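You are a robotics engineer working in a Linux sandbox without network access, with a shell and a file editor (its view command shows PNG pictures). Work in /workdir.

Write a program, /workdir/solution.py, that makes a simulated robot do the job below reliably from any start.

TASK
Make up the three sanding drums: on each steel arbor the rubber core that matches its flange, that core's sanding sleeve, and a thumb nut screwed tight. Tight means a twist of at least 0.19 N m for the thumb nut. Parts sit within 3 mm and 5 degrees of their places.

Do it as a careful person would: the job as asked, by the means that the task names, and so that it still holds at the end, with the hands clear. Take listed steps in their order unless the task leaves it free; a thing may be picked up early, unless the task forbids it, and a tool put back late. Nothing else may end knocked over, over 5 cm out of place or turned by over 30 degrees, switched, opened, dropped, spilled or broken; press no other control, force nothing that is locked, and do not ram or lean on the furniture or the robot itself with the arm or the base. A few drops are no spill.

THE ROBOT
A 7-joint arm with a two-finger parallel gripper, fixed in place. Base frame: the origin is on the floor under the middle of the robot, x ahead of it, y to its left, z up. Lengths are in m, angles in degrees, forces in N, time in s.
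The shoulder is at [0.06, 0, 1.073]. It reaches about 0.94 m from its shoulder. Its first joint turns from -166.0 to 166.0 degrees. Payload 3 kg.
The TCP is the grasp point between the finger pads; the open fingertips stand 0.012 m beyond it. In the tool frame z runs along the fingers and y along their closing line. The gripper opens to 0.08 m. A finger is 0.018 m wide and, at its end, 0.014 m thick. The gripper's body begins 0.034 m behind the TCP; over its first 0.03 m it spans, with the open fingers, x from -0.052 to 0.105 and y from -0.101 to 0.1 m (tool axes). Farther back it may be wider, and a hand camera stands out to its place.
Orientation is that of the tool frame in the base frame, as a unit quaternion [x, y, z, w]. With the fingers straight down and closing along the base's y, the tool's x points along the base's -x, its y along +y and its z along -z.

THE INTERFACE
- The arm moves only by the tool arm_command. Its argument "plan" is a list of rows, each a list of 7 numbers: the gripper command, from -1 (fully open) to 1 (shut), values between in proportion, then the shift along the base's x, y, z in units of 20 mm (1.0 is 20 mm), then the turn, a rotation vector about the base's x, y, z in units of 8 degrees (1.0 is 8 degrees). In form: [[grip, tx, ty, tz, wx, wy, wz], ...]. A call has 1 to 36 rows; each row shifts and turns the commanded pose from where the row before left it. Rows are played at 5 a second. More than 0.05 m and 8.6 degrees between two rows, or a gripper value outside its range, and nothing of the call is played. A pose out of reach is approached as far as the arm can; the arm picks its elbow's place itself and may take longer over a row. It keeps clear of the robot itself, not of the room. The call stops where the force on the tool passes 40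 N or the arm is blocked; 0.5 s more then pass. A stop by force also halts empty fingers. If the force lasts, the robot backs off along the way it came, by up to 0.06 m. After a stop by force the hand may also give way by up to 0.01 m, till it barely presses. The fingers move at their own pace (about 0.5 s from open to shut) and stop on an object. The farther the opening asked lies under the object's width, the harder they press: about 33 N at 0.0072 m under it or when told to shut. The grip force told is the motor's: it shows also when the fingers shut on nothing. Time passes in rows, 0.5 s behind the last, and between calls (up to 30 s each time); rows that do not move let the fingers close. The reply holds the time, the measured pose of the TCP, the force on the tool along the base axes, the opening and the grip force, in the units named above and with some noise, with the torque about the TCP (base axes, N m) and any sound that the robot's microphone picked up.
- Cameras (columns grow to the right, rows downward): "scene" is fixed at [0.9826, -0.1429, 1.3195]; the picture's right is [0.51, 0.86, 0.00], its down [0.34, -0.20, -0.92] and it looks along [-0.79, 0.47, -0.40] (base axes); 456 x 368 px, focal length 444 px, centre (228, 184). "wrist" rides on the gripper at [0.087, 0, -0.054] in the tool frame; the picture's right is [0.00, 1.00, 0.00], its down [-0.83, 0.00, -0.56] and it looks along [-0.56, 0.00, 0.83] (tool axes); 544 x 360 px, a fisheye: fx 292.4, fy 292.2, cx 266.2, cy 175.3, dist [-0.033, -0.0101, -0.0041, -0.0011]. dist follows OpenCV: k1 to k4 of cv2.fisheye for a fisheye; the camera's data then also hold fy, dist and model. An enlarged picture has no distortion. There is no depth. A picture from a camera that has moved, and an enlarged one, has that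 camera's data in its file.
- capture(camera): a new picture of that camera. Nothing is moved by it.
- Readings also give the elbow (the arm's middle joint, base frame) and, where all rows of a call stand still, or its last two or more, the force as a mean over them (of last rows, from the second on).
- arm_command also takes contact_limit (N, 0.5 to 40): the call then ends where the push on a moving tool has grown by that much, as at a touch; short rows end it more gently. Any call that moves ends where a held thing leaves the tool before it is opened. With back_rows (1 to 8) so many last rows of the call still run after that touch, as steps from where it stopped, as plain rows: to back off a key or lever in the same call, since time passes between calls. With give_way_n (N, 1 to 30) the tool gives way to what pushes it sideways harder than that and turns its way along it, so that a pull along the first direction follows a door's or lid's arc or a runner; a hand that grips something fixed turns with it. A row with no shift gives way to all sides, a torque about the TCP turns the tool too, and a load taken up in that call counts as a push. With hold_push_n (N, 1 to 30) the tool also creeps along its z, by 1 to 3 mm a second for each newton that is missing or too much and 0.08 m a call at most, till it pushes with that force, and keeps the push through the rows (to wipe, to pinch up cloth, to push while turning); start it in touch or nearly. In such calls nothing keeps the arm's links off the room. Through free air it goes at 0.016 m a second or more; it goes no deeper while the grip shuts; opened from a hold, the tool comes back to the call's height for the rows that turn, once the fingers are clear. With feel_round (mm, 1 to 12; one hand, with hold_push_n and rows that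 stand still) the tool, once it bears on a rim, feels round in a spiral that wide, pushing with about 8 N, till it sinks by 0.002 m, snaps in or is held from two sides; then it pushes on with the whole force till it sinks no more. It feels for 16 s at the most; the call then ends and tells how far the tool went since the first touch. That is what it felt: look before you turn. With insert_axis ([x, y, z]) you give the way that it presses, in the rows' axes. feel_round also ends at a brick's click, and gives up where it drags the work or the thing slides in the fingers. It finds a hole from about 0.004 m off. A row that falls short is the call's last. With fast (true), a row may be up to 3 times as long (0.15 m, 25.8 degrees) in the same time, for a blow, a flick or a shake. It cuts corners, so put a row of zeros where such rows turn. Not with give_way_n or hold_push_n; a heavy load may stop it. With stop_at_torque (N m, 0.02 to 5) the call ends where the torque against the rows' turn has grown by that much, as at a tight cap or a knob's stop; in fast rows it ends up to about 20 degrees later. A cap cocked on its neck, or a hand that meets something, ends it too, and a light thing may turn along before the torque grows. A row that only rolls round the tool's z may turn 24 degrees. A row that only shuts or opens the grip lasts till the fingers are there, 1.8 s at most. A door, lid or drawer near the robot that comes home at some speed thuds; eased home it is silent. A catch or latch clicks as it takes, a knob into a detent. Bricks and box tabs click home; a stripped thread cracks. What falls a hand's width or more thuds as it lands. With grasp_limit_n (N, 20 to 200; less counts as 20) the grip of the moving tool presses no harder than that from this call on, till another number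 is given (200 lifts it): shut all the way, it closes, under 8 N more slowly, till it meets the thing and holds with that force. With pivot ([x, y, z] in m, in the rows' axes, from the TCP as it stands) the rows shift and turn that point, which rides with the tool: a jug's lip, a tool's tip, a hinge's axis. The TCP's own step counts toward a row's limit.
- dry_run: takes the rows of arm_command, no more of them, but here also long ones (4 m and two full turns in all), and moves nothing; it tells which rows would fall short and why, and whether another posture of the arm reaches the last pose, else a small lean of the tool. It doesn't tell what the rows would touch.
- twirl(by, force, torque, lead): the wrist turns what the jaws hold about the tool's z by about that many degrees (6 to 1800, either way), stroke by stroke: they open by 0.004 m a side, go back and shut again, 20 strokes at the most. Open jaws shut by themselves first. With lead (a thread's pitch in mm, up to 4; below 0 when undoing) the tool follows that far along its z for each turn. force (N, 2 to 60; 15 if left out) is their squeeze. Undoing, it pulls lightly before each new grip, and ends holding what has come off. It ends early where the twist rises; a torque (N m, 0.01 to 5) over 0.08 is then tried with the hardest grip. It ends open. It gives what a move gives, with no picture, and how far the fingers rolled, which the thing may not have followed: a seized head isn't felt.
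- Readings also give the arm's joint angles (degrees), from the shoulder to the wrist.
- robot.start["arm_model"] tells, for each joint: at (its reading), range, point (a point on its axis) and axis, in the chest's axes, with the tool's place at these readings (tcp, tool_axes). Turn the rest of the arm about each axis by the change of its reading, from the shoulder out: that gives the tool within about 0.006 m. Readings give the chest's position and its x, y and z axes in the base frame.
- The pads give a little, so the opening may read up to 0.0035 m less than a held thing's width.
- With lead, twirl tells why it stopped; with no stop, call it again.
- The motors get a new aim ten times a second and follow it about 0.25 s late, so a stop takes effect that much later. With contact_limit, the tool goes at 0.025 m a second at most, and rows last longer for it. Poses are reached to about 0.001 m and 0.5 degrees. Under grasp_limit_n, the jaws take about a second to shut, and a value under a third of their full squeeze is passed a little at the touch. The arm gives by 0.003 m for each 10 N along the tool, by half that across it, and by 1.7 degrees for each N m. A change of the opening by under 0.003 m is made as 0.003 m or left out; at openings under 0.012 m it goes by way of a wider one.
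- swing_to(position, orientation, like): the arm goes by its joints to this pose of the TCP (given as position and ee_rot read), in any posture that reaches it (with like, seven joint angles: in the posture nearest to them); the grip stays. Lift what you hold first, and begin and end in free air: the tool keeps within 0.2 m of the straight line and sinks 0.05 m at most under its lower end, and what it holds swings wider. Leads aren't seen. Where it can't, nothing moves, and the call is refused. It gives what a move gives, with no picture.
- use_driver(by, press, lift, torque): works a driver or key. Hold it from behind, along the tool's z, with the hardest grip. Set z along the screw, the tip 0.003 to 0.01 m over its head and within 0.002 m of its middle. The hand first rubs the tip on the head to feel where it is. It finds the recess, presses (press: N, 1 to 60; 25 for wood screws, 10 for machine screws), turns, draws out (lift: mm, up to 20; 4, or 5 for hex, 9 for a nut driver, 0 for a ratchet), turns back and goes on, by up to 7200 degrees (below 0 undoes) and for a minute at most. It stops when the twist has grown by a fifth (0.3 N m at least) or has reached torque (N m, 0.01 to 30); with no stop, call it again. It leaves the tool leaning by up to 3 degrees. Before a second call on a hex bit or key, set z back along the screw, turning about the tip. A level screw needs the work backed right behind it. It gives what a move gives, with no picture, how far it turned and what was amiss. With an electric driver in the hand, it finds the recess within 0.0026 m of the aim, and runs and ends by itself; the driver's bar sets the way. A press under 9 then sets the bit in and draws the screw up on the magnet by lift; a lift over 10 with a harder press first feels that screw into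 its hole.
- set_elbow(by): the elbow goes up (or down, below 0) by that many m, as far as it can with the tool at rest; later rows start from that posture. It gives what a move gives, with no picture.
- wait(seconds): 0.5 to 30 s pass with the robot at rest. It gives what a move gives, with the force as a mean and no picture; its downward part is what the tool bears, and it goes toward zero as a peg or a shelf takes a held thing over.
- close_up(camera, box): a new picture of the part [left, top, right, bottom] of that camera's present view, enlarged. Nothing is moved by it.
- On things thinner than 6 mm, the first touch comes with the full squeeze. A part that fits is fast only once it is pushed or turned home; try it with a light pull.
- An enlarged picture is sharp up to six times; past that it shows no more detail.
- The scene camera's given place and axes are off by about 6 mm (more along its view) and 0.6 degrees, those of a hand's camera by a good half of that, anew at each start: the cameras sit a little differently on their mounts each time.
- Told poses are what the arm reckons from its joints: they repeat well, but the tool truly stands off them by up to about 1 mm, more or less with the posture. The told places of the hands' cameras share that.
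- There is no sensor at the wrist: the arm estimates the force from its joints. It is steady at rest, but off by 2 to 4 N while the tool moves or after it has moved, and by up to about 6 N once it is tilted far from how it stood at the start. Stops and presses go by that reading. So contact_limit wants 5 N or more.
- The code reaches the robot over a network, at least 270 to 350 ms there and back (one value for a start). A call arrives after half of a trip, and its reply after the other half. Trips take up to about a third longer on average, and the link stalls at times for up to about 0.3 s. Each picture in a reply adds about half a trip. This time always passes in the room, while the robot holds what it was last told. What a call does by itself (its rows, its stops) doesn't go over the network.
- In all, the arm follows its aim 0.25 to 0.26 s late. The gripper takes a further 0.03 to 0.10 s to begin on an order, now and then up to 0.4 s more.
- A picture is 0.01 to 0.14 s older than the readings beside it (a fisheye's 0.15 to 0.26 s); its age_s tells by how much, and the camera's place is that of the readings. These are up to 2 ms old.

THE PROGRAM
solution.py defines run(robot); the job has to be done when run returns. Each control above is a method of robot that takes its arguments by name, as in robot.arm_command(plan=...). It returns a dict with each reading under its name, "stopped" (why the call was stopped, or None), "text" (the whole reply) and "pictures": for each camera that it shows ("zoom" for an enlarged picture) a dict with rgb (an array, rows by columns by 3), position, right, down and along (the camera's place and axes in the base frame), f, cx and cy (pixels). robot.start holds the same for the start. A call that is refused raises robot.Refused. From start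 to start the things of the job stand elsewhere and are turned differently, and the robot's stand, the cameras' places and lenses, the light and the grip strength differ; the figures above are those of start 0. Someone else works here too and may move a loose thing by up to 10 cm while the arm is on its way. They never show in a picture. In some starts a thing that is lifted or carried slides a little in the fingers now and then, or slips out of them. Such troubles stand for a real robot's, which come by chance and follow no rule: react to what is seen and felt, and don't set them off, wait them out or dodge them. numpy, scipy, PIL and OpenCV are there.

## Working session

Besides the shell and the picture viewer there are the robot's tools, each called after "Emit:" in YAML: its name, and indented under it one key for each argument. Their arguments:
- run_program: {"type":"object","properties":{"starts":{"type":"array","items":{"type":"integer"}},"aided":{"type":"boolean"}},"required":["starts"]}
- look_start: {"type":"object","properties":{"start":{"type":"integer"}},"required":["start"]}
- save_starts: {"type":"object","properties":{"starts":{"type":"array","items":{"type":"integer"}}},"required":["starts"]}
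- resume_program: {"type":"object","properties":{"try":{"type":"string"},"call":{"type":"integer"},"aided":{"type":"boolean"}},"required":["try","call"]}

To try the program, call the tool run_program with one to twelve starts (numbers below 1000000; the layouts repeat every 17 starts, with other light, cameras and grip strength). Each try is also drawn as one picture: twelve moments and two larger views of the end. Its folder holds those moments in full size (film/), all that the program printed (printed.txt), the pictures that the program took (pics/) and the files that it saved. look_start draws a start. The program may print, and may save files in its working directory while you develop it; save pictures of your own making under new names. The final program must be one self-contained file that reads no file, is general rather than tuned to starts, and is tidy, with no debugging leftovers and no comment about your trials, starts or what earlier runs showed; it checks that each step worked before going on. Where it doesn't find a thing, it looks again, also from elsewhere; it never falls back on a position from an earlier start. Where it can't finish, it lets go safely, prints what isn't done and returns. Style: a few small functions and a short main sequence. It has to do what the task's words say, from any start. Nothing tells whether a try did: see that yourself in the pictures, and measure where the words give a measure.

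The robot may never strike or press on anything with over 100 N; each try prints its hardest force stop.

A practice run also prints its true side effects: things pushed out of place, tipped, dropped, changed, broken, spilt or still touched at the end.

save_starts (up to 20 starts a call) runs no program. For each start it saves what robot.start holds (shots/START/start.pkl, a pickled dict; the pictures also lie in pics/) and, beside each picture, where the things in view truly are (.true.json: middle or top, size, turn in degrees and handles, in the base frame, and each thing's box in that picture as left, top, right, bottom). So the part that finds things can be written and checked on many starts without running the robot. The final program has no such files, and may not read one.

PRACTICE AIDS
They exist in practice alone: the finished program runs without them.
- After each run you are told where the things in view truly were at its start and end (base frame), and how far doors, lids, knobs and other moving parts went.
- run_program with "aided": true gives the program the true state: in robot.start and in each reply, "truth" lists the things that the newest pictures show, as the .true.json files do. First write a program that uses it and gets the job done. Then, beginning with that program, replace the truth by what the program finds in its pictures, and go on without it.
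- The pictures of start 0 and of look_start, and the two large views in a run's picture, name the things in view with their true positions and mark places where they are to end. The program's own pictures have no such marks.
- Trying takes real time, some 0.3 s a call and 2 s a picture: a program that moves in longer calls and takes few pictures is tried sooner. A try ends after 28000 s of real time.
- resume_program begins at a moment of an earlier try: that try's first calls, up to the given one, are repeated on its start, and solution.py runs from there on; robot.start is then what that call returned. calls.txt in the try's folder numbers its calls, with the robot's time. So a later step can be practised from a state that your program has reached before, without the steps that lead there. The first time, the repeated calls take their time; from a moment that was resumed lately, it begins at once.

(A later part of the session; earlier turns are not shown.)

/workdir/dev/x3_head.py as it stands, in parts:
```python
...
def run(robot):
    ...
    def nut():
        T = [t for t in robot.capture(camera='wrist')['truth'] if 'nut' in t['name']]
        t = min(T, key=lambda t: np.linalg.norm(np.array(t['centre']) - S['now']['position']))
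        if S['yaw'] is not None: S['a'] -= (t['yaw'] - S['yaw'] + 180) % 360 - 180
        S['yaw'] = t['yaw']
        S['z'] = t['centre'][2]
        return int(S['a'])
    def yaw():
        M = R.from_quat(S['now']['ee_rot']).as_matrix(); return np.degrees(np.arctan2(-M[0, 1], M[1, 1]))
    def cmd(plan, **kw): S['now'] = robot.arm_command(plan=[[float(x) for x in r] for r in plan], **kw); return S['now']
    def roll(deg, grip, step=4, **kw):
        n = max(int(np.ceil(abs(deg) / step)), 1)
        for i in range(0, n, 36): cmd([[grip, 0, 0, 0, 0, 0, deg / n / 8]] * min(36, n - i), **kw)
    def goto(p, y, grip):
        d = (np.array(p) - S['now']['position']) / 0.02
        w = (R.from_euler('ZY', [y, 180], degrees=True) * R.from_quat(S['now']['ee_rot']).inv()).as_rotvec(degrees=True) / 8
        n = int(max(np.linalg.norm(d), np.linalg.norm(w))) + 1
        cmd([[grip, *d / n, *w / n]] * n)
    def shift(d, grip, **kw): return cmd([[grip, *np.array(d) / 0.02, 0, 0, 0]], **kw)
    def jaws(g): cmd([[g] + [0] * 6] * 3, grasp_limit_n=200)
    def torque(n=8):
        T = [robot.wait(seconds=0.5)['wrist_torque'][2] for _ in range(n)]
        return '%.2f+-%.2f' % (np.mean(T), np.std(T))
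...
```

```bash
cd /workdir; cat dev/x3_head.py - > solution.py <<'E'
    S['a'] = 185 if robot.start['position'][1] > 0.22 else 176
    for th in (0.1, 0.15, 0.2, 0.25, 0.3, 0.35, 0.4, 0.5, 0.7):
        print('\nth', th, end=': ')
        for rep in range(4):
            while S['a'] > 135:
                jaws(0.08); goto(home, 50 + 7 * rep, 0.08); jaws(1); roll(S['a'] - 120, 1, 12); nut()
            roll(S['a'] - 135, 1); a0, y0, w = nut(), yaw(), S['now']['grip_width']
            roll(-72, 1, 2, stop_at_torque=th)
            print('%d%s slip %d w%.1f' % (nut(), '*' if S['now']['stopped'] else '', y0 - yaw() - (S['a'] - a0), w * 1000), end='; ')
    jaws(0.08)
E
```

```text
(no output)
```

Emit:
resume_program:
  try: "025_start1"
  call: 389
  aided: true

```text
start 1: the program ran to its end; ended at 1582 s after 441 calls; force stops 0; side effects: none; picture: runs/033_start1/film.png
truly, at the start (base frame, m): small drum core middle [0.608, -0.038, 0.885], turned -123.0 degrees; small sanding sleeve middle [0.684, 0.0, 0.884], turned -174.0 degrees; medium drum core middle [0.576, 0.307, 0.885], turned -69.0 degrees; medium sanding sleeve middle [0.524, 0.201, 0.884], turned 105.0 degrees; large drum core middle [0.446, 0.31, 0.885], turned 112.0 degrees; large sanding sleeve middle [0.467, 0.109, 0.884], turned 38.0 degrees; thumb nut middle [0.662, 0.14, 0.868], turned -110.0 degrees; thumb nut middle [0.505, 0.467, 0.868], turned -157.0 degrees; thumb nut middle [0.489, 0.011, 0.868], turned -173.0 degrees; vice jaw middle [0.434, -0.25, 0.93], slid to 0.0 (shut 0.0, open 0.08); vice screw bar middle [0.359, -0.25, 0.906], turned to 0.0 degrees (shut 0.0, open 200.0); open wax tin middle [0.75, -0.1, 0.871], turned -90.0 degrees
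truly, at the end (base frame, m): small drum core middle [0.614, 0.235, 0.909], turned -105.0 degrees; small sanding sleeve middle [0.614, 0.235, 0.908], turned -100.0 degrees; medium drum core middle [0.614, 0.158, 0.909], turned -85.0 degrees; medium sanding sleeve middle [0.614, 0.158, 0.908], turned 149.0 degrees; large drum core middle [0.614, 0.07, 0.909], turned 83.0 degrees; large sanding sleeve middle [0.614, 0.07, 0.908], turned 54.0 degrees; thumb nut middle [0.662, 0.14, 0.868], turned -110.0 degrees; thumb nut middle [0.505, 0.467, 0.868], turned -157.0 degrees; thumb nut middle [0.614, 0.235, 0.942], turned -175.0 degrees; pine offcut middle [0.72, 0.3, 0.87], turned -80.0 degrees; pencil middle [0.705, 0.13, 0.864], turned -85.0 degrees; dowel pin middle [0.808, 0.327, 0.894], turned -90.0 degrees; dowel pin middle [0.82, 0.306, 0.894], turned -90.0 degrees; dowel tin middle [0.82, 0.32, 0.88], turned -90.0 degrees; dowel pin middle [0.832, 0.327, 0.894], turned -90.0 degrees; rough spacer block middle [0.755, 0.435, 0.87], turned 2.0 degrees
truly, parts that move: vice jaw slides from 0 (shut) to 80 (open) mm: 0 at the start, 0 to 0 on the way, 0 at the end; vice screw bar turns from 0 (shut) to 200 (open) degrees: 0 at the start, 0 to 0 on the way, 0 at the end; sanding disc turns from 0 (shut) to 360 (open) degrees: 0 at the start, 0 to 0 on the way, 0 at the end

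th 0.1: 146* slip 0 w23.8; 142* slip 0 w23.8; 143* slip 0 w24.0; 158* slip 0 w24.2; 
th 0.15: 142* slip 0 w24.0; 151* slip 0 w23.8; 147* slip 0 w24.2; 149* slip 0 w24.0; 
th 0.2: 164* slip 0 w23.8; 168* slip 0 w23.8; 169* slip 2 w23.8; 173* slip 14 w24.0; 
th 0.25: 173* slip 3 w23.8; 167* slip 2 w23.8; 146* slip 0 w23.8; 148* slip 0 w24.2; 
th 0.3: 167* slip 0 w23.8; 167* slip 0 w23.8; 162* slip 0 w23.8; 167* slip 3 w23.8; 
th 0.35: 161* slip 0 w23.8; 167* slip 0 w24.0; 178 slip 28 w23.8; 170* slip 4 w23.8; 
th 0.4: 159* slip 0 w23.8; 171* slip 18 w24.0; 170* slip 7 w23.8; 172* slip 14 w24.2; 
th 0.5: 177* slip 11 w23.8; 191* slip 6 w23.8; 173* slip 8 w23.8; 184 slip 22 w23.8; 
th 0.7: 181 slip 26 w23.8; 175* slip 9 w23.8; 177 slip 28 w23.8; 179 slip 27 w23.8;
```

Emit:
resume_program:
  try: "027_start16"
  call: 417
  aided: true

```text
start 16: the program ran to its end; ended at 1620 s after 361 calls; force stops 0; side effects: none; picture: runs/034_start16/film.png
truly, at the start (base frame, m): small drum core middle [0.478, 0.356, 0.885], turned -173.0 degrees; small sanding sleeve middle [0.631, -0.002, 0.884], turned 90.0 degrees; medium drum core middle [0.641, 0.425, 0.885], turned -74.0 degrees; medium sanding sleeve middle [0.486, -0.005, 0.884], turned 37.0 degrees; large drum core middle [0.535, 0.427, 0.885], turned -129.0 degrees; large sanding sleeve middle [0.482, 0.138, 0.884], turned -179.0 degrees; thumb nut middle [0.56, 0.25, 0.868], turned 90.0 degrees; thumb nut middle [0.436, 0.216, 0.868], turned -144.0 degrees; thumb nut middle [0.552, 0.093, 0.868], turned -166.0 degrees
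truly, at the end (base frame, m): small drum core middle [0.614, 0.285, 0.909], turned -180.0 degrees; small sanding sleeve middle [0.614, 0.285, 0.908], turned 111.0 degrees; medium drum core middle [0.614, 0.208, 0.909], turned -28.0 degrees; medium sanding sleeve middle [0.614, 0.208, 0.908], turned -75.0 degrees; large drum core middle [0.614, 0.12, 0.909], turned -156.0 degrees; large sanding sleeve middle [0.614, 0.119, 0.908], turned -161.0 degrees; thumb nut middle [0.614, 0.208, 0.942], turned -32.0 degrees; thumb nut middle [0.436, 0.216, 0.868], turned -144.0 degrees; thumb nut middle [0.614, 0.285, 0.942], turned 66.0 degrees; pencil middle [0.705, 0.18, 0.864], turned -85.0 degrees; pine offcut middle [0.72, 0.35, 0.87], turned -80.0 degrees; dowel pin middle [0.82, 0.356, 0.894], turned -90.0 degrees; dowel pin middle [0.808, 0.377, 0.894], turned -90.0 degrees; dowel tin middle [0.82, 0.37, 0.88], turned -90.0 degrees; dowel pin middle [0.832, 0.377, 0.894], turned -90.0 degrees; open wax tin middle [0.75, -0.05, 0.871], turned -90.0 degrees
truly, parts that move: sanding disc turns from 0 (shut) to 360 (open) degrees: 0 at the start, 0 to 0 on the way, 0 at the end; sander switch turns from -10 (shut) to 10 (open) degrees: -10 at the start, -10 to -10 on the way, -10 at the end

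th 0.1: 154* slip 0 w23.8; 187* slip 0 w23.8; 143* slip 0 w24.1; 153* slip 0 w23.8; 
th 0.15: 150* slip 0 w24.3; 190* slip 0 w24.1; 158* slip -1 w24.1; 159* slip 0 w24.3; 
th 0.2: 162* slip 0 w23.8; 165* slip 5 w24.1; 158* slip 0 w24.3; 162* slip 15 w24.3; 
th 0.25: 167* slip 0 w23.8; 167* slip 14 w24.3; 168* slip 0 w23.8; 167* slip 0 w23.8; 
th 0.3: 158* slip 3 w23.9; 163* slip 1 w23.8; 167* slip 15 w24.3; 168* slip 0 w23.8; 
th 0.35: 167* slip 5 w23.9; 168* slip 15 w24.3; 171 slip 35 w23.8; 167* slip 1 w23.8; 
th 0.4: 170 slip 36 w23.9; 168* slip 18 w24.3; 169* slip 2 w23.8; 169* slip 31 w23.8; 
th 0.5: 169 slip 37 w24.3; 169 slip 37 w24.3; 170 slip 36 w23.8; 170 slip 36 w23.8; 
th 0.7: 170 slip 36 w24.3; 171 slip 35 w24.3; 172 slip 35 w24.1; 169 slip 37 w23.8;
```

```bash
cd /workdir; cat dev/x3_head.py - > solution.py <<'E'
    S['a'] = 185 if robot.start['position'][1] > 0.22 else 176
    def core():
        T = [t for t in robot.capture(camera='wrist')['truth'] if 'core' in t['name']]
        return int(min(T, key=lambda t: np.linalg.norm(np.array(t['centre']) - S['now']['position']))['yaw'])
    def loosen():
        for i in range(12):
            if S['a'] <= 150: return i
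            jaws(0.08); goto(home, -20 + 7 * (i % 3), 0.08); jaws(1); roll(min(S['a'] - 135, 144), 1, 12); nut()
        return 99
    loosen()
    jaws(0.08); goto(home, 90, 0.08); jaws(1)
    print('pull')
    for _ in range(8):
        n = shift([0, 0, 0.002], 1); print(round(n['position'][2] * 1000, 1), n['contact_force'][2], end='; ')
        if n['stopped'] or n['grip_width'] < 0.02: break
    for dz in (0, 0.003, -0.003):
        for step in (2, 6):
            print('\ndz', dz, 'step', step, end=': ')
            for rep in range(4):
                k = loosen()
                if k == 99: print('stuck', S['a']); return
                jaws(0.08); goto(home, 120 + 6 * rep, 0.08); jaws(1); shift([0, 0, dz], 1)
                w = S['now']['grip_width']
                roll(-72 * (1 if step == 2 else 2), 1, step)
                print('%d w%.1f F%.0f T%s c%d' % (nut(), w * 1000, S['now']['contact_force'][2], torque(4), core()), end='; ')
    jaws(0.08)
E
```

```text
(no output)
```

Emit:
resume_program:
  try: "025_start1"
  call: 389
  aided: true

```text
start 1: the program ran to its end; ended at 1594 s after 420 calls; force stops 0; side effects: drum nut2 is still touched; picture: runs/035_start1/film.png
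truly, at the start (base frame, m): small drum core middle [0.608, -0.038, 0.885], turned -123.0 degrees; small sanding sleeve middle [0.684, 0.0, 0.884], turned -174.0 degrees; medium drum core middle [0.576, 0.307, 0.885], turned -69.0 degrees; medium sanding sleeve middle [0.524, 0.201, 0.884], turned 105.0 degrees; large drum core middle [0.446, 0.31, 0.885], turned 112.0 degrees; large sanding sleeve middle [0.467, 0.109, 0.884], turned 38.0 degrees; thumb nut middle [0.662, 0.14, 0.868], turned -110.0 degrees; thumb nut middle [0.505, 0.467, 0.868], turned -157.0 degrees; thumb nut middle [0.489, 0.011, 0.868], turned -173.0 degrees; vice jaw middle [0.434, -0.25, 0.93], slid to 0.0 (shut 0.0, open 0.08); vice screw bar middle [0.359, -0.25, 0.906], turned to 0.0 degrees (shut 0.0, open 200.0); open wax tin middle [0.75, -0.1, 0.871], turned -90.0 degrees
truly, at the end (base frame, m): small drum core middle [0.614, 0.235, 0.909], turned -104.0 degrees; small sanding sleeve middle [0.614, 0.235, 0.908], turned -100.0 degrees; medium drum core middle [0.614, 0.158, 0.909], turned -85.0 degrees; medium sanding sleeve middle [0.614, 0.158, 0.908], turned 149.0 degrees; large drum core middle [0.614, 0.07, 0.909], turned 83.0 degrees; large sanding sleeve middle [0.614, 0.07, 0.908], turned 54.0 degrees; thumb nut middle [0.662, 0.14, 0.868], turned -110.0 degrees; thumb nut middle [0.505, 0.467, 0.868], turned -157.0 degrees; thumb nut middle [0.614, 0.235, 0.942], turned 157.0 degrees; pine offcut middle [0.72, 0.3, 0.87], turned -80.0 degrees; pencil middle [0.705, 0.13, 0.864], turned -85.0 degrees; dowel pin middle [0.808, 0.327, 0.894], turned -90.0 degrees; dowel pin middle [0.82, 0.306, 0.894], turned -90.0 degrees; dowel tin middle [0.82, 0.32, 0.88], turned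 -90.0 degrees; dowel pin middle [0.832, 0.327, 0.894], turned -90.0 degrees; rough spacer block middle [0.755, 0.435, 0.87], turned 2.0 degrees
truly, parts that move: vice jaw slides from 0 (shut) to 80 (open) mm: 0 at the start, 0 to 0 on the way, 0 at the end; vice screw bar turns from 0 (shut) to 200 (open) degrees: 0 at the start, 0 to 0 on the way, 0 at the end; sanding disc turns from 0 (shut) to 360 (open) degrees: 0 at the start, 0 to 0 on the way, 0 at the end
pull
951.3 -4.4; 951.3 -10.4; 951.3 -16.5; 952.3 -19.7; 953.0 -23.8; 954.7 -23.9; 956.6 -25.4; 958.8 -24.8; 
dz 0 step 2: 182 w23.3 F-0 T0.12+-0.08 c-96; 177 w23.8 F0 T0.07+-0.12 c-96; 178 w24.0 F1 T0.24+-0.09 c-97; 180 w23.8 F0 T0.18+-0.06 c-98; 
dz 0 step 6: 180 w23.8 F-0 T0.18+-0.09 c-99; 179 w24.0 F-1 T0.24+-0.04 c-100; 182 w24.0 F0 T-0.15+-0.11 c-100; 181 w24.0 F2 T0.06+-0.11 c-100; 
dz 0.003 step 2: 174 w23.8 F-4 T0.20+-0.07 c-102; 174 w24.0 F-3 T0.12+-0.08 c-103; 174 w24.2 F-2 T-0.12+-0.06 c-103; 174 w24.2 F-6 T-0.17+-0.13 c-104; 
dz 0.003 step 6: 175 w24.0 F0 T0.02+-0.05 c-105; 175 w24.0 F-1 T0.14+-0.05 c-106; 175 w24.2 F-0 T0.28+-0.07 c-107; 174 w24.0 F1 T0.11+-0.02 c-107; 
dz -0.003 step 2: 221 w24.0 F6 T0.17+-0.02 c-107; 211 w24.0 F6 T0.07+-0.01 c-106; stuck 207.0
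```

Emit:
resume_program:
  try: "027_start16"
  call: 417
  aided: true

```text
start 16: the program ran to its end; ended at 1751 s after 412 calls; force stops 0; side effects: drum nut0 is still touched; picture: runs/036_start16/film.png
truly, at the start (base frame, m): small drum core middle [0.478, 0.356, 0.885], turned -173.0 degrees; small sanding sleeve middle [0.631, -0.002, 0.884], turned 90.0 degrees; medium drum core middle [0.641, 0.425, 0.885], turned -74.0 degrees; medium sanding sleeve middle [0.486, -0.005, 0.884], turned 37.0 degrees; large drum core middle [0.535, 0.427, 0.885], turned -129.0 degrees; large sanding sleeve middle [0.482, 0.138, 0.884], turned -179.0 degrees; thumb nut middle [0.56, 0.25, 0.868], turned 90.0 degrees; thumb nut middle [0.436, 0.216, 0.868], turned -144.0 degrees; thumb nut middle [0.552, 0.093, 0.868], turned -166.0 degrees
truly, at the end (base frame, m): small drum core middle [0.614, 0.285, 0.909], turned -180.0 degrees; small sanding sleeve middle [0.614, 0.285, 0.908], turned 111.0 degrees; medium drum core middle [0.614, 0.208, 0.909], turned -25.0 degrees; medium sanding sleeve middle [0.614, 0.208, 0.908], turned -75.0 degrees; large drum core middle [0.614, 0.12, 0.909], turned -156.0 degrees; large sanding sleeve middle [0.614, 0.119, 0.908], turned -161.0 degrees; thumb nut middle [0.614, 0.208, 0.942], turned -116.0 degrees; thumb nut middle [0.436, 0.216, 0.868], turned -144.0 degrees; thumb nut middle [0.614, 0.285, 0.942], turned 66.0 degrees; pencil middle [0.705, 0.18, 0.864], turned -85.0 degrees; pine offcut middle [0.72, 0.35, 0.87], turned -80.0 degrees; dowel pin middle [0.82, 0.356, 0.894], turned -90.0 degrees; dowel pin middle [0.808, 0.377, 0.894], turned -90.0 degrees; dowel tin middle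 [0.82, 0.37, 0.88], turned -90.0 degrees; dowel pin middle [0.832, 0.377, 0.894], turned -90.0 degrees; open wax tin middle [0.75, -0.05, 0.871], turned -90.0 degrees
truly, parts that move: sanding disc turns from 0 (shut) to 360 (open) degrees: 0 at the start, 0 to 0 on the way, 0 at the end; sander switch turns from -10 (shut) to 10 (open) degrees: -10 at the start, -10 to -10 on the way, -10 at the end
pull
951.3 -5.9; 951.3 -11.9; 951.9 -16.0; 954.9 -16.7; 956.5 -16.5; 958.5 -15.9; 966.4 -0.6; 
dz 0 step 2: 171 w24.3 F-1 T0.15+-0.06 c-22; 169 w24.3 F0 T0.15+-0.04 c-22; 180 w23.9 F-1 T0.28+-0.10 c-22; 169 w24.1 F1 T0.24+-0.06 c-22; 
dz 0 step 6: 169 w24.3 F-1 T0.20+-0.00 c-23; 171 w24.3 F1 T0.26+-0.04 c-23; 171 w23.9 F-0 T0.08+-0.05 c-23; 170 w23.8 F-0 T0.10+-0.08 c-23; 
dz 0.003 step 2: 168 w24.3 F-3 T-0.02+-0.06 c-23; 167 w24.1 F-2 T0.24+-0.01 c-24; 168 w23.8 F0 T0.24+-0.03 c-24; 169 w23.9 F-3 T0.21+-0.04 c-24; 
dz 0.003 step 6: 169 w24.3 F-2 T0.09+-0.03 c-25; 169 w24.3 F-2 T0.12+-0.03 c-25; 169 w23.8 F-0 T0.02+-0.08 c-25; 169 w23.9 F-1 T0.11+-0.05 c-25; 
dz -0.003 step 2: 201 w24.3 F4 T0.12+-0.02 c-25; 207 w24.3 F6 T0.30+-0.01 c-25; 210 w23.9 F6 T0.11+-0.00 c-25; 207 w23.8 F4 T0.05+-0.01 c-25; 
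dz -0.003 step 6: 262 w24.1 F2 T0.27+-0.01 c-25; stuck 254.0
```

```bash
cd /workdir; cat dev/x3_head.py - > solution.py <<'E'
    S['a'] = 185 if robot.start['position'][1] > 0.22 else 176
    def take(y, dz=-0.003):
        jaws(0.08); goto(home + [0, 0, 0.001], y, 0.08); jaws(1); shift([0, 0, dz], 1)
    def loosen():
        for i in range(8):
            if S['a'] <= 150: return i
            take(-20 + 7 * (i % 3)); roll(min(S['a'] - 135, 144), 1, 8); nut()
        return 99
    def t(): return np.mean([robot.wait(seconds=0.5)['wrist_torque'][2] for _ in range(2)])
    for th in (0.15, 0.2, 0.25, 0.3):
        print('\nth', th, end=': ')
        for rep in range(4):
            if loosen() == 99: print('stuck', S['a']); return
            take(120 + 6 * rep); a0, y0 = nut(), yaw()
            roll(-144, 1, 4, stop_at_torque=th); st = S['now']['stopped']
            t1 = t(); jaws(0.08); t2 = t()
            print('%d%s slip %d dT%.2f' % (nut(), '*' if st else '', y0 - yaw() - (S['a'] - a0), t1 - t2), end='; ')
    if loosen() == 99: print('stuck', S['a']); return
    print('\nsteps')
    for i in range(16):
        take(100); roll(-16, 1); txt = [l for l in S['now']['text'].split('\n') if 'sound' in l or 'crack' in l or 'stopped' in l]; t1 = t(); jaws(0.08); t2 = t()
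        print('%d dT%.2f' % (nut(), t1 - t2), *txt, end='; ')
    jaws(0.08)
E
```

```text
(no output)
```

Emit:
resume_program:
  try: "025_start1"
  call: 389
  aided: true

```text
start 1: the program ran to its end; ended at 1623 s after 472 calls; force stops 1, the hardest at 40 N; side effects: none; picture: runs/037_start1/film.png
truly, at the start (base frame, m): small drum core middle [0.608, -0.038, 0.885], turned -123.0 degrees; small sanding sleeve middle [0.684, 0.0, 0.884], turned -174.0 degrees; medium drum core middle [0.576, 0.307, 0.885], turned -69.0 degrees; medium sanding sleeve middle [0.524, 0.201, 0.884], turned 105.0 degrees; large drum core middle [0.446, 0.31, 0.885], turned 112.0 degrees; large sanding sleeve middle [0.467, 0.109, 0.884], turned 38.0 degrees; thumb nut middle [0.662, 0.14, 0.868], turned -110.0 degrees; thumb nut middle [0.505, 0.467, 0.868], turned -157.0 degrees; thumb nut middle [0.489, 0.011, 0.868], turned -173.0 degrees; vice jaw middle [0.434, -0.25, 0.93], slid to 0.0 (shut 0.0, open 0.08); vice screw bar middle [0.359, -0.25, 0.906], turned to 0.0 degrees (shut 0.0, open 200.0); open wax tin middle [0.75, -0.1, 0.871], turned -90.0 degrees
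truly, at the end (base frame, m): small drum core middle [0.614, 0.235, 0.909], turned -96.0 degrees; small sanding sleeve middle [0.614, 0.235, 0.908], turned -100.0 degrees; medium drum core middle [0.614, 0.158, 0.909], turned -85.0 degrees; medium sanding sleeve middle [0.614, 0.158, 0.908], turned 149.0 degrees; large drum core middle [0.614, 0.07, 0.909], turned 83.0 degrees; large sanding sleeve middle [0.614, 0.07, 0.908], turned 54.0 degrees; thumb nut middle [0.662, 0.14, 0.868], turned -110.0 degrees; thumb nut middle [0.614, 0.235, 0.942], turned -20.0 degrees; pine offcut middle [0.72, 0.3, 0.87], turned -80.0 degrees; pencil middle [0.705, 0.13, 0.864], turned -85.0 degrees; dowel pin middle [0.808, 0.327, 0.894], turned -90.0 degrees; dowel pin middle [0.82, 0.306, 0.894], turned -90.0 degrees; dowel tin middle [0.82, 0.32, 0.88], turned -90.0 degrees; dowel pin middle [0.832, 0.327, 0.894], turned -90.0 degrees; rough spacer block middle [0.755, 0.435, 0.87], turned 2.0 degrees; rough spacer block middle [0.759, 0.485, 0.87], turned -2.0 degrees
truly, parts that move: vice jaw slides from 0 (shut) to 80 (open) mm: 0 at the start, 0 to 0 on the way, 0 at the end; vice screw bar turns from 0 (shut) to 200 (open) degrees: 0 at the start, 0 to 0 on the way, 0 at the end

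th 0.15: 280 slip 0 dT0.02; 278 slip 1 dT0.02; 162* slip 0 dT-0.01; 169* slip 0 dT0.03; 
th 0.2: 163* slip 0 dT0.00; 276* slip 0 dT0.01; 219* slip 0 dT-0.01; 280 slip 0 dT-0.03; 
th 0.25: 281 slip -1 dT-0.00; 274 slip 6 dT0.03; 271 slip 12 dT0.02; 199* slip 27 dT-0.11; 
th 0.3: 280 slip -1 dT0.02; 276 slip 3 dT-0.02; 145* slip 19 dT-0.04; 290 slip 0 dT0.00; 
steps
162 dT0.01; 177 dT0.00; 193 dT0.01; 208 dT-0.01; 224 dT0.01; 238 dT-0.01; 255 dT0.01; 268 dT-0.02; 284 dT0.01; 297 dT-0.01; 315 dT0.01; 329 dT0.00; 345 dT0.02; 358 dT0.09; 374 dT0.06; 384 dT0.10;
```

Emit:
resume_program:
  try: "027_start16"
  call: 417
  aided: true

```text
start 16: the program ran to its end; ended at 1775 s after 472 calls; force stops 0; side effects: none; picture: runs/038_start16/film.png
truly, at the start (base frame, m): small drum core middle [0.478, 0.356, 0.885], turned -173.0 degrees; small sanding sleeve middle [0.631, -0.002, 0.884], turned 90.0 degrees; medium drum core middle [0.641, 0.425, 0.885], turned -74.0 degrees; medium sanding sleeve middle [0.486, -0.005, 0.884], turned 37.0 degrees; large drum core middle [0.535, 0.427, 0.885], turned -129.0 degrees; large sanding sleeve middle [0.482, 0.138, 0.884], turned -179.0 degrees; thumb nut middle [0.56, 0.25, 0.868], turned 90.0 degrees; thumb nut middle [0.436, 0.216, 0.868], turned -144.0 degrees; thumb nut middle [0.552, 0.093, 0.868], turned -166.0 degrees
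truly, at the end (base frame, m): small drum core middle [0.614, 0.285, 0.909], turned -180.0 degrees; small sanding sleeve middle [0.614, 0.285, 0.908], turned 111.0 degrees; medium drum core middle [0.614, 0.208, 0.909], turned -22.0 degrees; medium sanding sleeve middle [0.614, 0.208, 0.908], turned -75.0 degrees; large drum core middle [0.614, 0.12, 0.909], turned -156.0 degrees; large sanding sleeve middle [0.614, 0.119, 0.908], turned -161.0 degrees; thumb nut middle [0.614, 0.208, 0.942], turned 133.0 degrees; thumb nut middle [0.436, 0.216, 0.868], turned -144.0 degrees; thumb nut middle [0.614, 0.285, 0.942], turned 66.0 degrees; pencil middle [0.705, 0.18, 0.864], turned -85.0 degrees; pine offcut middle [0.72, 0.35, 0.87], turned -80.0 degrees; dowel pin middle [0.82, 0.356, 0.894], turned -90.0 degrees; dowel pin middle [0.808, 0.377, 0.894], turned -90.0 degrees; dowel tin middle [0.82, 0.37, 0.88], turned -90.0 degrees; dowel pin middle [0.832, 0.377, 0.894], turned -90.0 degrees; open wax tin middle [0.75, -0.05, 0.871], turned -90.0 degrees
truly, parts that move: sanding disc turns from 0 (shut) to 360 (open) degrees: 0 at the start, 0 to 0 on the way, 0 at the end; sander switch turns from -10 (shut) to 10 (open) degrees: -10 at the start, -10 to -10 on the way, -10 at the end

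th 0.15: 265 slip 14 dT0.01; 260* slip -11 dT-0.09; 184* slip 0 dT0.00; 182* slip 0 dT0.01; 
th 0.2: 272 slip 8 dT-0.04; 203* slip 0 dT0.02; 257* slip -3 dT0.04; 272* slip 3 dT-0.04; 
th 0.25: 267 slip 11 dT0.04; 273 slip 3 dT0.02; 190* slip 0 dT0.01; 279 slip 0 dT0.02; 
th 0.3: 278 slip 1 dT0.01; 290 slip -10 dT0.03; 285 slip 9 dT0.06; 293* slip -11 dT0.10; 
steps
165 dT-0.02; 181 dT0.03; 197 dT-0.01; 213 dT-0.02; 229 dT-0.01; 245 dT0.01; 261 dT0.01; 277 dT0.03; 293 dT-0.00; 309 dT0.02; 323 dT0.03; 338 dT-0.02; 348 dT-0.08; 358 dT0.08; 365 dT0.18; 365 dT0.13;
```

```bash
cd /workdir; python3 - <<'E'
s=open('dev/x3_head.py').read()
if 'def take' not in s:
    s=s.replace("    def cmd(plan, **kw): S['now'] = robot.arm_command(plan=[[float(x) for x in r] for r in plan], **kw); return S['now']\n",
"""    def cmd(plan, **kw):
        S['now'] = robot.arm_command(plan=[[float(x) for x in r] for r in plan], **kw)
        usual = ('time', 'position', 'ee_rot', 'contact_f', 'wrist_t', 'grip_w', 'finger_f', 'joint', 'elbow', 'chest', 'mean force')
        for l in S['now']['text'].split('\\n'):
            if not l.startswith(usual) and 'torque grew' not in l: print('<<%s>>' % l[:70], end=' ')
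        return S['now']
""")
    s+="""    S['a'] = 185 if robot.start['position'][1] > 0.22 else 176
    def take(y, dz=-0.003):
        jaws(0.08); goto(home + [0, 0, 0.001], y, 0.08); jaws(1); shift([0, 0, dz], 1)
    def loosen(to=135):
        for i in range(8):
            if S['a'] <= to + 15: return i
            take(-20 + 7 * (i % 3)); roll(min(S['a'] - to, 144), 1, 8); nut()
        return 99
    def t(): return np.mean([robot.wait(seconds=0.5)['wrist_torque'][2] for _ in range(2)])
    def zs():
        T = [t for t in robot.capture(camera='wrist')['truth'] if np.hypot(*(np.array(t['centre']) - home)[:2]) < 0.01]
        return [t['foot_top_z'] for t in T]
"""
    open('dev/x3_head.py','w').write(s)
E
cat dev/x3_head.py - > solution.py <<'E'
    for cycle in range(2):
        if loosen(200) == 99: print('stuck', S['a']); break
        for th in (0.15, 0.2, 0.25, 0.3, 0.35, 0.4):
            print('\nth', th, end=': '); stops = 0
            for rep in range(6):
                take(100 + 5 * rep); a0, y0 = S['a'], yaw()
                roll(-48, 1, 3, stop_at_torque=th); st = bool(S['now']['stopped']); stops += st
                print('%d%s s%d F%.0f' % (nut(), '*' * st, y0 - yaw() - (S['a'] - a0), S['now']['contact_force'][2]), end='; ')
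                if stops == 3: break
        jaws(0.08); print(zs())
    for step in (4, 12):
        print('\nfree', step, end=': ')
        for rep in range(6):
            take(100 + 5 * rep); roll(-60, 1, step); print(nut(), end='; ')
    jaws(0.08); print(zs())
E
```

```text
(no output)
```

Emit:
resume_program:
  try: "025_start1"
  call: 389
  aided: true

```text
start 1: the program ran to its end; ended at 1327 s after 325 calls; force stops 0; side effects: none; picture: runs/039_start1/film.png
truly, at the start (base frame, m): small drum core middle [0.608, -0.038, 0.885], turned -123.0 degrees; small sanding sleeve middle [0.684, 0.0, 0.884], turned -174.0 degrees; medium drum core middle [0.576, 0.307, 0.885], turned -69.0 degrees; medium sanding sleeve middle [0.524, 0.201, 0.884], turned 105.0 degrees; large drum core middle [0.446, 0.31, 0.885], turned 112.0 degrees; large sanding sleeve middle [0.467, 0.109, 0.884], turned 38.0 degrees; thumb nut middle [0.662, 0.14, 0.868], turned -110.0 degrees; thumb nut middle [0.505, 0.467, 0.868], turned -157.0 degrees; thumb nut middle [0.489, 0.011, 0.868], turned -173.0 degrees; vice jaw middle [0.434, -0.25, 0.93], slid to 0.0 (shut 0.0, open 0.08); vice screw bar middle [0.359, -0.25, 0.906], turned to 0.0 degrees (shut 0.0, open 200.0); open wax tin middle [0.75, -0.1, 0.871], turned -90.0 degrees
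truly, at the end (base frame, m): small drum core middle [0.614, 0.235, 0.909], turned -94.0 degrees; small sanding sleeve middle [0.614, 0.235, 0.908], turned -100.0 degrees; medium drum core middle [0.614, 0.158, 0.909], turned -85.0 degrees; medium sanding sleeve middle [0.614, 0.158, 0.908], turned 149.0 degrees; large drum core middle [0.614, 0.07, 0.909], turned 83.0 degrees; large sanding sleeve middle [0.614, 0.07, 0.908], turned 54.0 degrees; thumb nut middle [0.662, 0.14, 0.868], turned -110.0 degrees; thumb nut middle [0.505, 0.467, 0.868], turned -157.0 degrees; thumb nut middle [0.614, 0.235, 0.942], turned 39.0 degrees; pine offcut middle [0.72, 0.3, 0.87], turned -80.0 degrees; pencil middle [0.705, 0.13, 0.864], turned -85.0 degrees; dowel pin middle [0.808, 0.327, 0.894], turned -90.0 degrees; dowel pin middle [0.82, 0.306, 0.894], turned -90.0 degrees; dowel tin middle [0.82, 0.32, 0.88], turned -90.0 degrees; dowel pin middle [0.832, 0.327, 0.894], turned -90.0 degrees; rough spacer block middle [0.755, 0.435, 0.87], turned 2.0 degrees
truly, parts that move: vice jaw slides from 0 (shut) to 80 (open) mm: 0 at the start, 0 to 0 on the way, 0 at the end; vice screw bar turns from 0 (shut) to 200 (open) degrees: 0 at the start, 0 to 0 on the way, 0 at the end

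th 0.15: 224* s0 F0; 272 s0 F5; 319 s0 F4; 323* s0 F1; 325* s2 F-0; 
th 0.2: 323* s2 F1; 323* s2 F-1; 324* s1 F-0; 
th 0.25: 324* s17 F-1; 323* s3 F-0; 323* s2 F-1; 
th 0.3: 323* s3 F-0; 324* s7 F-0; 322* s2 F-1; 
th 0.35: 324* s19 F-0; 325* s23 F-1; 325* s1 F2; 
th 0.4: 325* s19 F0; 325* s22 F-1; 325* s28 F1; [[0.884, 0.934], [0.884, 0.933], [0.934, 0.95]]

th 0.15: 248 s0 F6; 296 s0 F5; 325* s0 F0; 325* s0 F1; 325* s5 F2; 
th 0.2: 325* s0 F1; 324* s1 F-1; 325* s0 F0; 
th 0.25: 325* s0 F0; 325* s0 F0; 325* s0 F1; 
th 0.3: 324* s14 F0; 322* s3 F0; 322* s4 F-1; 
th 0.35: 323* s3 F-0; 323* s6 F-1; 325* s25 F1; 
th 0.4: 325* s7 F2; 325* s24 F2; 325* s1 F0; [[0.884, 0.934], [0.884, 0.933], [0.934, 0.95]]

free 4: 325; 325; 325; 325; 325; 325; 
free 12: 325; 325; 325; 325; 325; 325; [[0.884, 0.934], [0.884, 0.933], [0.934, 0.95]]
```

Emit:
resume_program:
  try: "027_start16"
  call: 417
  aided: true

```text
start 16: the program ran to its end; ended at 1633 s after 379 calls; force stops 0; side effects: none; picture: runs/040_start16/film.png
truly, at the start (base frame, m): small drum core middle [0.478, 0.356, 0.885], turned -173.0 degrees; small sanding sleeve middle [0.631, -0.002, 0.884], turned 90.0 degrees; medium drum core middle [0.641, 0.425, 0.885], turned -74.0 degrees; medium sanding sleeve middle [0.486, -0.005, 0.884], turned 37.0 degrees; large drum core middle [0.535, 0.427, 0.885], turned -129.0 degrees; large sanding sleeve middle [0.482, 0.138, 0.884], turned -179.0 degrees; thumb nut middle [0.56, 0.25, 0.868], turned 90.0 degrees; thumb nut middle [0.436, 0.216, 0.868], turned -144.0 degrees; thumb nut middle [0.552, 0.093, 0.868], turned -166.0 degrees
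truly, at the end (base frame, m): small drum core middle [0.614, 0.285, 0.909], turned -180.0 degrees; small sanding sleeve middle [0.614, 0.285, 0.908], turned 111.0 degrees; medium drum core middle [0.614, 0.208, 0.909], turned -22.0 degrees; medium sanding sleeve middle [0.614, 0.208, 0.908], turned -75.0 degrees; large drum core middle [0.614, 0.12, 0.909], turned -156.0 degrees; large sanding sleeve middle [0.614, 0.119, 0.908], turned -161.0 degrees; thumb nut middle [0.614, 0.208, 0.941], turned 175.0 degrees; thumb nut middle [0.436, 0.216, 0.868], turned -144.0 degrees; thumb nut middle [0.614, 0.285, 0.942], turned 66.0 degrees; pencil middle [0.705, 0.18, 0.864], turned -85.0 degrees; pine offcut middle [0.72, 0.35, 0.87], turned -80.0 degrees; dowel tin middle [0.82, 0.37, 0.88], turned -90.0 degrees; open wax tin middle [0.75, -0.05, 0.871], turned -90.0 degrees; rough spacer block middle [0.755, 0.485, 0.87], turned 2.0 degrees; sanding disc middle [0.926, 0.14, 0.99], turned to 0.0 degrees (shut 0.0, open 360.0); rough spacer block middle [0.759, 0.535, 0.87], turned -2.0 degrees
truly, parts that move: sanding disc turns from 0 (shut) to 360 (open) degrees: 0 at the start, 0 to 0 on the way, 0 at the end

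th 0.15: 177* s2 F-1; 200* s0 F-1; 241 s6 F4; 254* s0 F0; 
th 0.2: 284 s18 F3; 302* s0 F2; 323* s19 F-1; 323* s16 F0; 
th 0.25: 323* s1 F1; 323* s35 F0; 323* s9 F-0; 
th 0.3: 323* s30 F-1; 323 s47 F4; 323* s40 F1; 323* s16 F-0; 
th 0.35: 323* s32 F1; 323* s35 F3; 323* s44 F-0; 
th 0.4: 323 s48 F4; 323* s37 F3; 323 s47 F3; 323* s17 F-1; 323 s48 F2; 323 s48 F3; [[0.884, 0.934], [0.884, 0.933], [0.934, 0.95]]

th 0.15: 249 s0 F6; 297* s-2 F0; 297* s2 F-0; 323* s0 F1; 
th 0.2: 323* s1 F-1; 323* s5 F-1; 323* s12 F-1; 
th 0.25: 323* s1 F1; 323* s5 F-0; 323* s12 F1; 
th 0.3: 323* s3 F0; 323* s36 F0; 323* s12 F-1; 
th 0.35: 323 s47 F1; 323* s35 F0; 323* s10 F0; 323 s47 F3; 323 s48 F4; 323* s24 F1; 
th 0.4: 323 s47 F2; 323 s47 F4; 323 s47 F3; 323 s47 F3; 321* s23 F1; 322* s26 F0; [[0.884, 0.934], [0.884, 0.933], [0.933, 0.949]]

free 4: 323; 323; 323; 323; 323; 323; 
free 12: 323; 323; 323; 323; 323; 323; [[0.884, 0.934], [0.884, 0.933], [0.933, 0.949]]
```

```bash
cd /workdir; cat dev/x3_head.py - > solution.py <<'E'
    loosen(40)
    print('pull while loose', S['a'], end=': ')
    for dz in (0.001, 0.002, 0.004):
        take(100, dz); f = S['now']['contact_force'][2]; roll(-16, 1); print(dz, 'F', f, S['now']['contact_force'][2], nut(), end='; ')
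    for dz in (-0.0015, -0.0025, -0.0035, -0.0045):
        loosen(100); print('\ndz', dz, S['a'], end=': ')
        for rep in range(4):
            take(110, dz); f = S['now']['contact_force'][2]; roll(-128, 1, 4, stop_at_torque=0.3); st = bool(S['now']['stopped']); y = yaw()
            if st: roll(-24, 1)
            print('%d%s r%d F%.0f z%.1f' % (nut(), '*' * st, 110 - y, f, S['now']['position'][2] * 1000), end='; ')
        take(0, 0); roll(48, 1, 3, stop_at_torque=0.3); print('back no push %d%s' % (nut(), '*' * bool(S['now']['stopped'])), end='; ')
        take(0); roll(24, 1, 1, stop_at_torque=0.25); print('back push %d%s r%d' % (nut(), '*' * bool(S['now']['stopped']), yaw()), end='; ')
    jaws(0.08)
E
```

```text
(no output)
```

Emit:
resume_program:
  try: "027_start16"
  call: 417
  aided: true

```text
start 16: the program ran to its end; ended at 1477 s after 219 calls; force stops 0; side effects: none; picture: runs/041_start16/film.png
truly, at the start (base frame, m): small drum core middle [0.478, 0.356, 0.885], turned -173.0 degrees; small sanding sleeve middle [0.631, -0.002, 0.884], turned 90.0 degrees; medium drum core middle [0.641, 0.425, 0.885], turned -74.0 degrees; medium sanding sleeve middle [0.486, -0.005, 0.884], turned 37.0 degrees; large drum core middle [0.535, 0.427, 0.885], turned -129.0 degrees; large sanding sleeve middle [0.482, 0.138, 0.884], turned -179.0 degrees; thumb nut middle [0.56, 0.25, 0.868], turned 90.0 degrees; thumb nut middle [0.436, 0.216, 0.868], turned -144.0 degrees; thumb nut middle [0.552, 0.093, 0.868], turned -166.0 degrees
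truly, at the end (base frame, m): small drum core middle [0.614, 0.285, 0.909], turned -180.0 degrees; small sanding sleeve middle [0.614, 0.285, 0.908], turned 111.0 degrees; medium drum core middle [0.614, 0.208, 0.909], turned -22.0 degrees; medium sanding sleeve middle [0.614, 0.208, 0.908], turned -75.0 degrees; large drum core middle [0.614, 0.12, 0.909], turned -156.0 degrees; large sanding sleeve middle [0.614, 0.119, 0.908], turned -161.0 degrees; thumb nut middle [0.614, 0.208, 0.942], turned 114.0 degrees; thumb nut middle [0.436, 0.216, 0.868], turned -144.0 degrees; thumb nut middle [0.614, 0.285, 0.942], turned 66.0 degrees; pencil middle [0.705, 0.18, 0.864], turned -85.0 degrees; pine offcut middle [0.72, 0.35, 0.87], turned -80.0 degrees; dowel pin middle [0.82, 0.356, 0.894], turned -90.0 degrees; dowel tin middle [0.82, 0.37, 0.88], turned -90.0 degrees; open wax tin middle [0.75, -0.05, 0.871], turned -90.0 degrees; rough spacer block middle [0.755, 0.485, 0.87], turned 2.0 degrees; sander switch middle [0.895, 0.0, 0.915], turned to -10.0 degrees (shut -10.0, open 10.0)
truly, parts that move: sanding disc turns from 0 (shut) to 360 (open) degrees: 0 at the start, 0 to 0 on the way, 0 at the end; sander switch turns from -10 (shut) to 10 (open) degrees: -10 at the start, -10 to -10 on the way, -10 at the end
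pull while loose 42.0: 0.001 F -3.2 -3.9 58; 0.002 F -2.5 -6.3 73; 0.004 F -8.1 -8.9 89; 
dz -0.0015 89.0: 211 r128 F2 z955.7; 248* r36 F3 z952.8; 282* r120 F3 z950.5; 283* r12 F2 z951.5; back no push 283; back push 259 r23; 
dz -0.0025 98.0: 229 r127 F4 z949.7; 249* r25 F6 z951.1; 296 r127 F3 z949.4; 298 r128 F4 z949.3; back no push 298*; back push 278 r23; 
dz -0.0035 101.0: 229 r127 F8 z949.2; 302* r78 F6 z948.9; 347 r127 F4 z948.8; 366* r26 F3 z950.6; back no push 366; back push 346 r23; 
dz -0.0045 100.0: 229 r127 F10 z948.1; 347 r128 F7 z948.7; 379* r36 F9 z949.0; 395 r127 F8 z948.7; back no push 395; back push 384* r11;
```

```bash
cd /workdir; cat dev/x3_head.py - > solution.py <<'E'
    home[2] += 0.001
    for dz, n in ((-0.0035, 5), (-0.005, 6), (-0.0065, 8)):
        print('\ndz', dz, S['a'], end=': ')
        for rep in range(n):
            take(110 + 3 * rep, dz); f = S['now']['contact_force'][2]; roll(-96, 1, 4); f2 = S['now']['contact_force'][2]
            print('%d F%.0f/%.0f T%s' % (nut(), f, f2, torque(4)), end='; ')
        print(zs()[-1], end=' '); jaws(0.08); print(zs()[-1], end=' back: ')
        for th in (0.15, 0.2, 0.25, 0.3, 0.35):
            take(0, dz); roll(10, 1, 1, stop_at_torque=th); print(th, '%d%s r%d' % (nut(), '*' * bool(S['now']['stopped']), yaw()), end='; ')
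    jaws(0.08)
E
ls start0 start0/pics shots/0 shots/0/pics; cat start0/pics/000_scene.json | head -c 900
```

```text
shots/0:
pics
start.pkl

shots/0/pics:
000_scene.json
000_scene.png
000_scene.true.json
000_wrist.json
000_wrist.png
000_wrist.true.json

start0:
pics

start0/pics:
000_scene.json
000_scene.png
000_wrist.json
000_wrist.png
{"position": [0.9826, -0.1429, 1.3195], "right": [0.5078, 0.8615, 0.0], "down": [0.3421, -0.2017, -0.9178], "along": [-0.7906, 0.466, -0.3971], "f": 444.0, "cx": 228.0, "cy": 184.0, "age_s": 0.084}
```

Emit:
resume_program:
  try: "025_start1"
  call: 389
  aided: true

```text
start 1: the program ran to its end; ended at 1375 s after 291 calls; force stops 0; side effects: none; picture: runs/042_start1/film.png
truly, at the start (base frame, m): small drum core middle [0.608, -0.038, 0.885], turned -123.0 degrees; small sanding sleeve middle [0.684, 0.0, 0.884], turned -174.0 degrees; medium drum core middle [0.576, 0.307, 0.885], turned -69.0 degrees; medium sanding sleeve middle [0.524, 0.201, 0.884], turned 105.0 degrees; large drum core middle [0.446, 0.31, 0.885], turned 112.0 degrees; large sanding sleeve middle [0.467, 0.109, 0.884], turned 38.0 degrees; thumb nut middle [0.662, 0.14, 0.868], turned -110.0 degrees; thumb nut middle [0.505, 0.467, 0.868], turned -157.0 degrees; thumb nut middle [0.489, 0.011, 0.868], turned -173.0 degrees; vice jaw middle [0.434, -0.25, 0.93], slid to 0.0 (shut 0.0, open 0.08); vice screw bar middle [0.359, -0.25, 0.906], turned to 0.0 degrees (shut 0.0, open 200.0); open wax tin middle [0.75, -0.1, 0.871], turned -90.0 degrees
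truly, at the end (base frame, m): small drum core middle [0.614, 0.235, 0.909], turned -98.0 degrees; small sanding sleeve middle [0.615, 0.235, 0.908], turned -156.0 degrees; medium drum core middle [0.614, 0.158, 0.909], turned -85.0 degrees; medium sanding sleeve middle [0.614, 0.158, 0.908], turned 149.0 degrees; large drum core middle [0.614, 0.07, 0.909], turned 83.0 degrees; large sanding sleeve middle [0.614, 0.07, 0.908], turned 54.0 degrees; thumb nut middle [0.662, 0.14, 0.868], turned -110.0 degrees; thumb nut middle [0.505, 0.467, 0.868], turned -157.0 degrees; thumb nut middle [0.614, 0.235, 0.942], turned 86.0 degrees; pine offcut middle [0.72, 0.3, 0.87], turned -80.0 degrees; pencil middle [0.705, 0.13, 0.864], turned -85.0 degrees; dowel pin middle [0.808, 0.327, 0.894], turned -90.0 degrees; dowel pin middle [0.82, 0.306, 0.894], turned -90.0 degrees; dowel tin middle [0.82, 0.32, 0.88], turned -90.0 degrees; dowel pin middle [0.832, 0.327, 0.894], turned -90.0 degrees; rough spacer block middle [0.755, 0.435, 0.87], turned 2.0 degrees
truly, parts that move: vice jaw slides from 0 (shut) to 80 (open) mm: 0 at the start, 0 to 0 on the way, 0 at the end; vice screw bar turns from 0 (shut) to 200 (open) degrees: 0 at the start, 0 to 0 on the way, 0 at the end

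dz -0.0035 185: 278 F4/6 T0.10+-0.01; 325 F8/4 T0.43+-0.06; 325 F7/4 T0.17+-0.14; 325 F6/2 T0.05+-0.14; 325 F5/0 T-0.09+-0.06; [0.934, 0.95] [0.934, 0.95] back: 0.15 315 r9; 0.2 306 r10; 0.25 296 r9; 0.3 286 r9; 0.35 276 r9; 
dz -0.005 276.0: 325 F6/6 T0.40+-0.04; 325 F8/9 T0.52+-0.02; 325 F10/7 T0.57+-0.03; 325 F10/6 T0.28+-0.01; 325 F9/6 T0.38+-0.01; 325 F10/6 T-0.10+-0.01; [0.933, 0.949] [0.933, 0.949] back: 0.15 316* r7; 0.2 307 r9; 0.25 297 r10; 0.3 287 r9; 0.35 277 r9; 
dz -0.0065 277.0: 325 F12/7 T0.49+-0.02; 325 F13/6 T0.36+-0.05; 325 F12/8 T0.51+-0.02; 325 F13/7 T0.54+-0.02; 325 F13/6 T0.11+-0.01; 325 F13/9 T0.09+-0.03; 325 F12/8 T0.26+-0.02; 325 F14/5 T0.31+-0.02; [0.933, 0.949] [0.934, 0.95] back: 0.15 314 r9; 0.2 307 r10; 0.25 297 r9; 0.3 287 r10; 0.35 278 r10;
```

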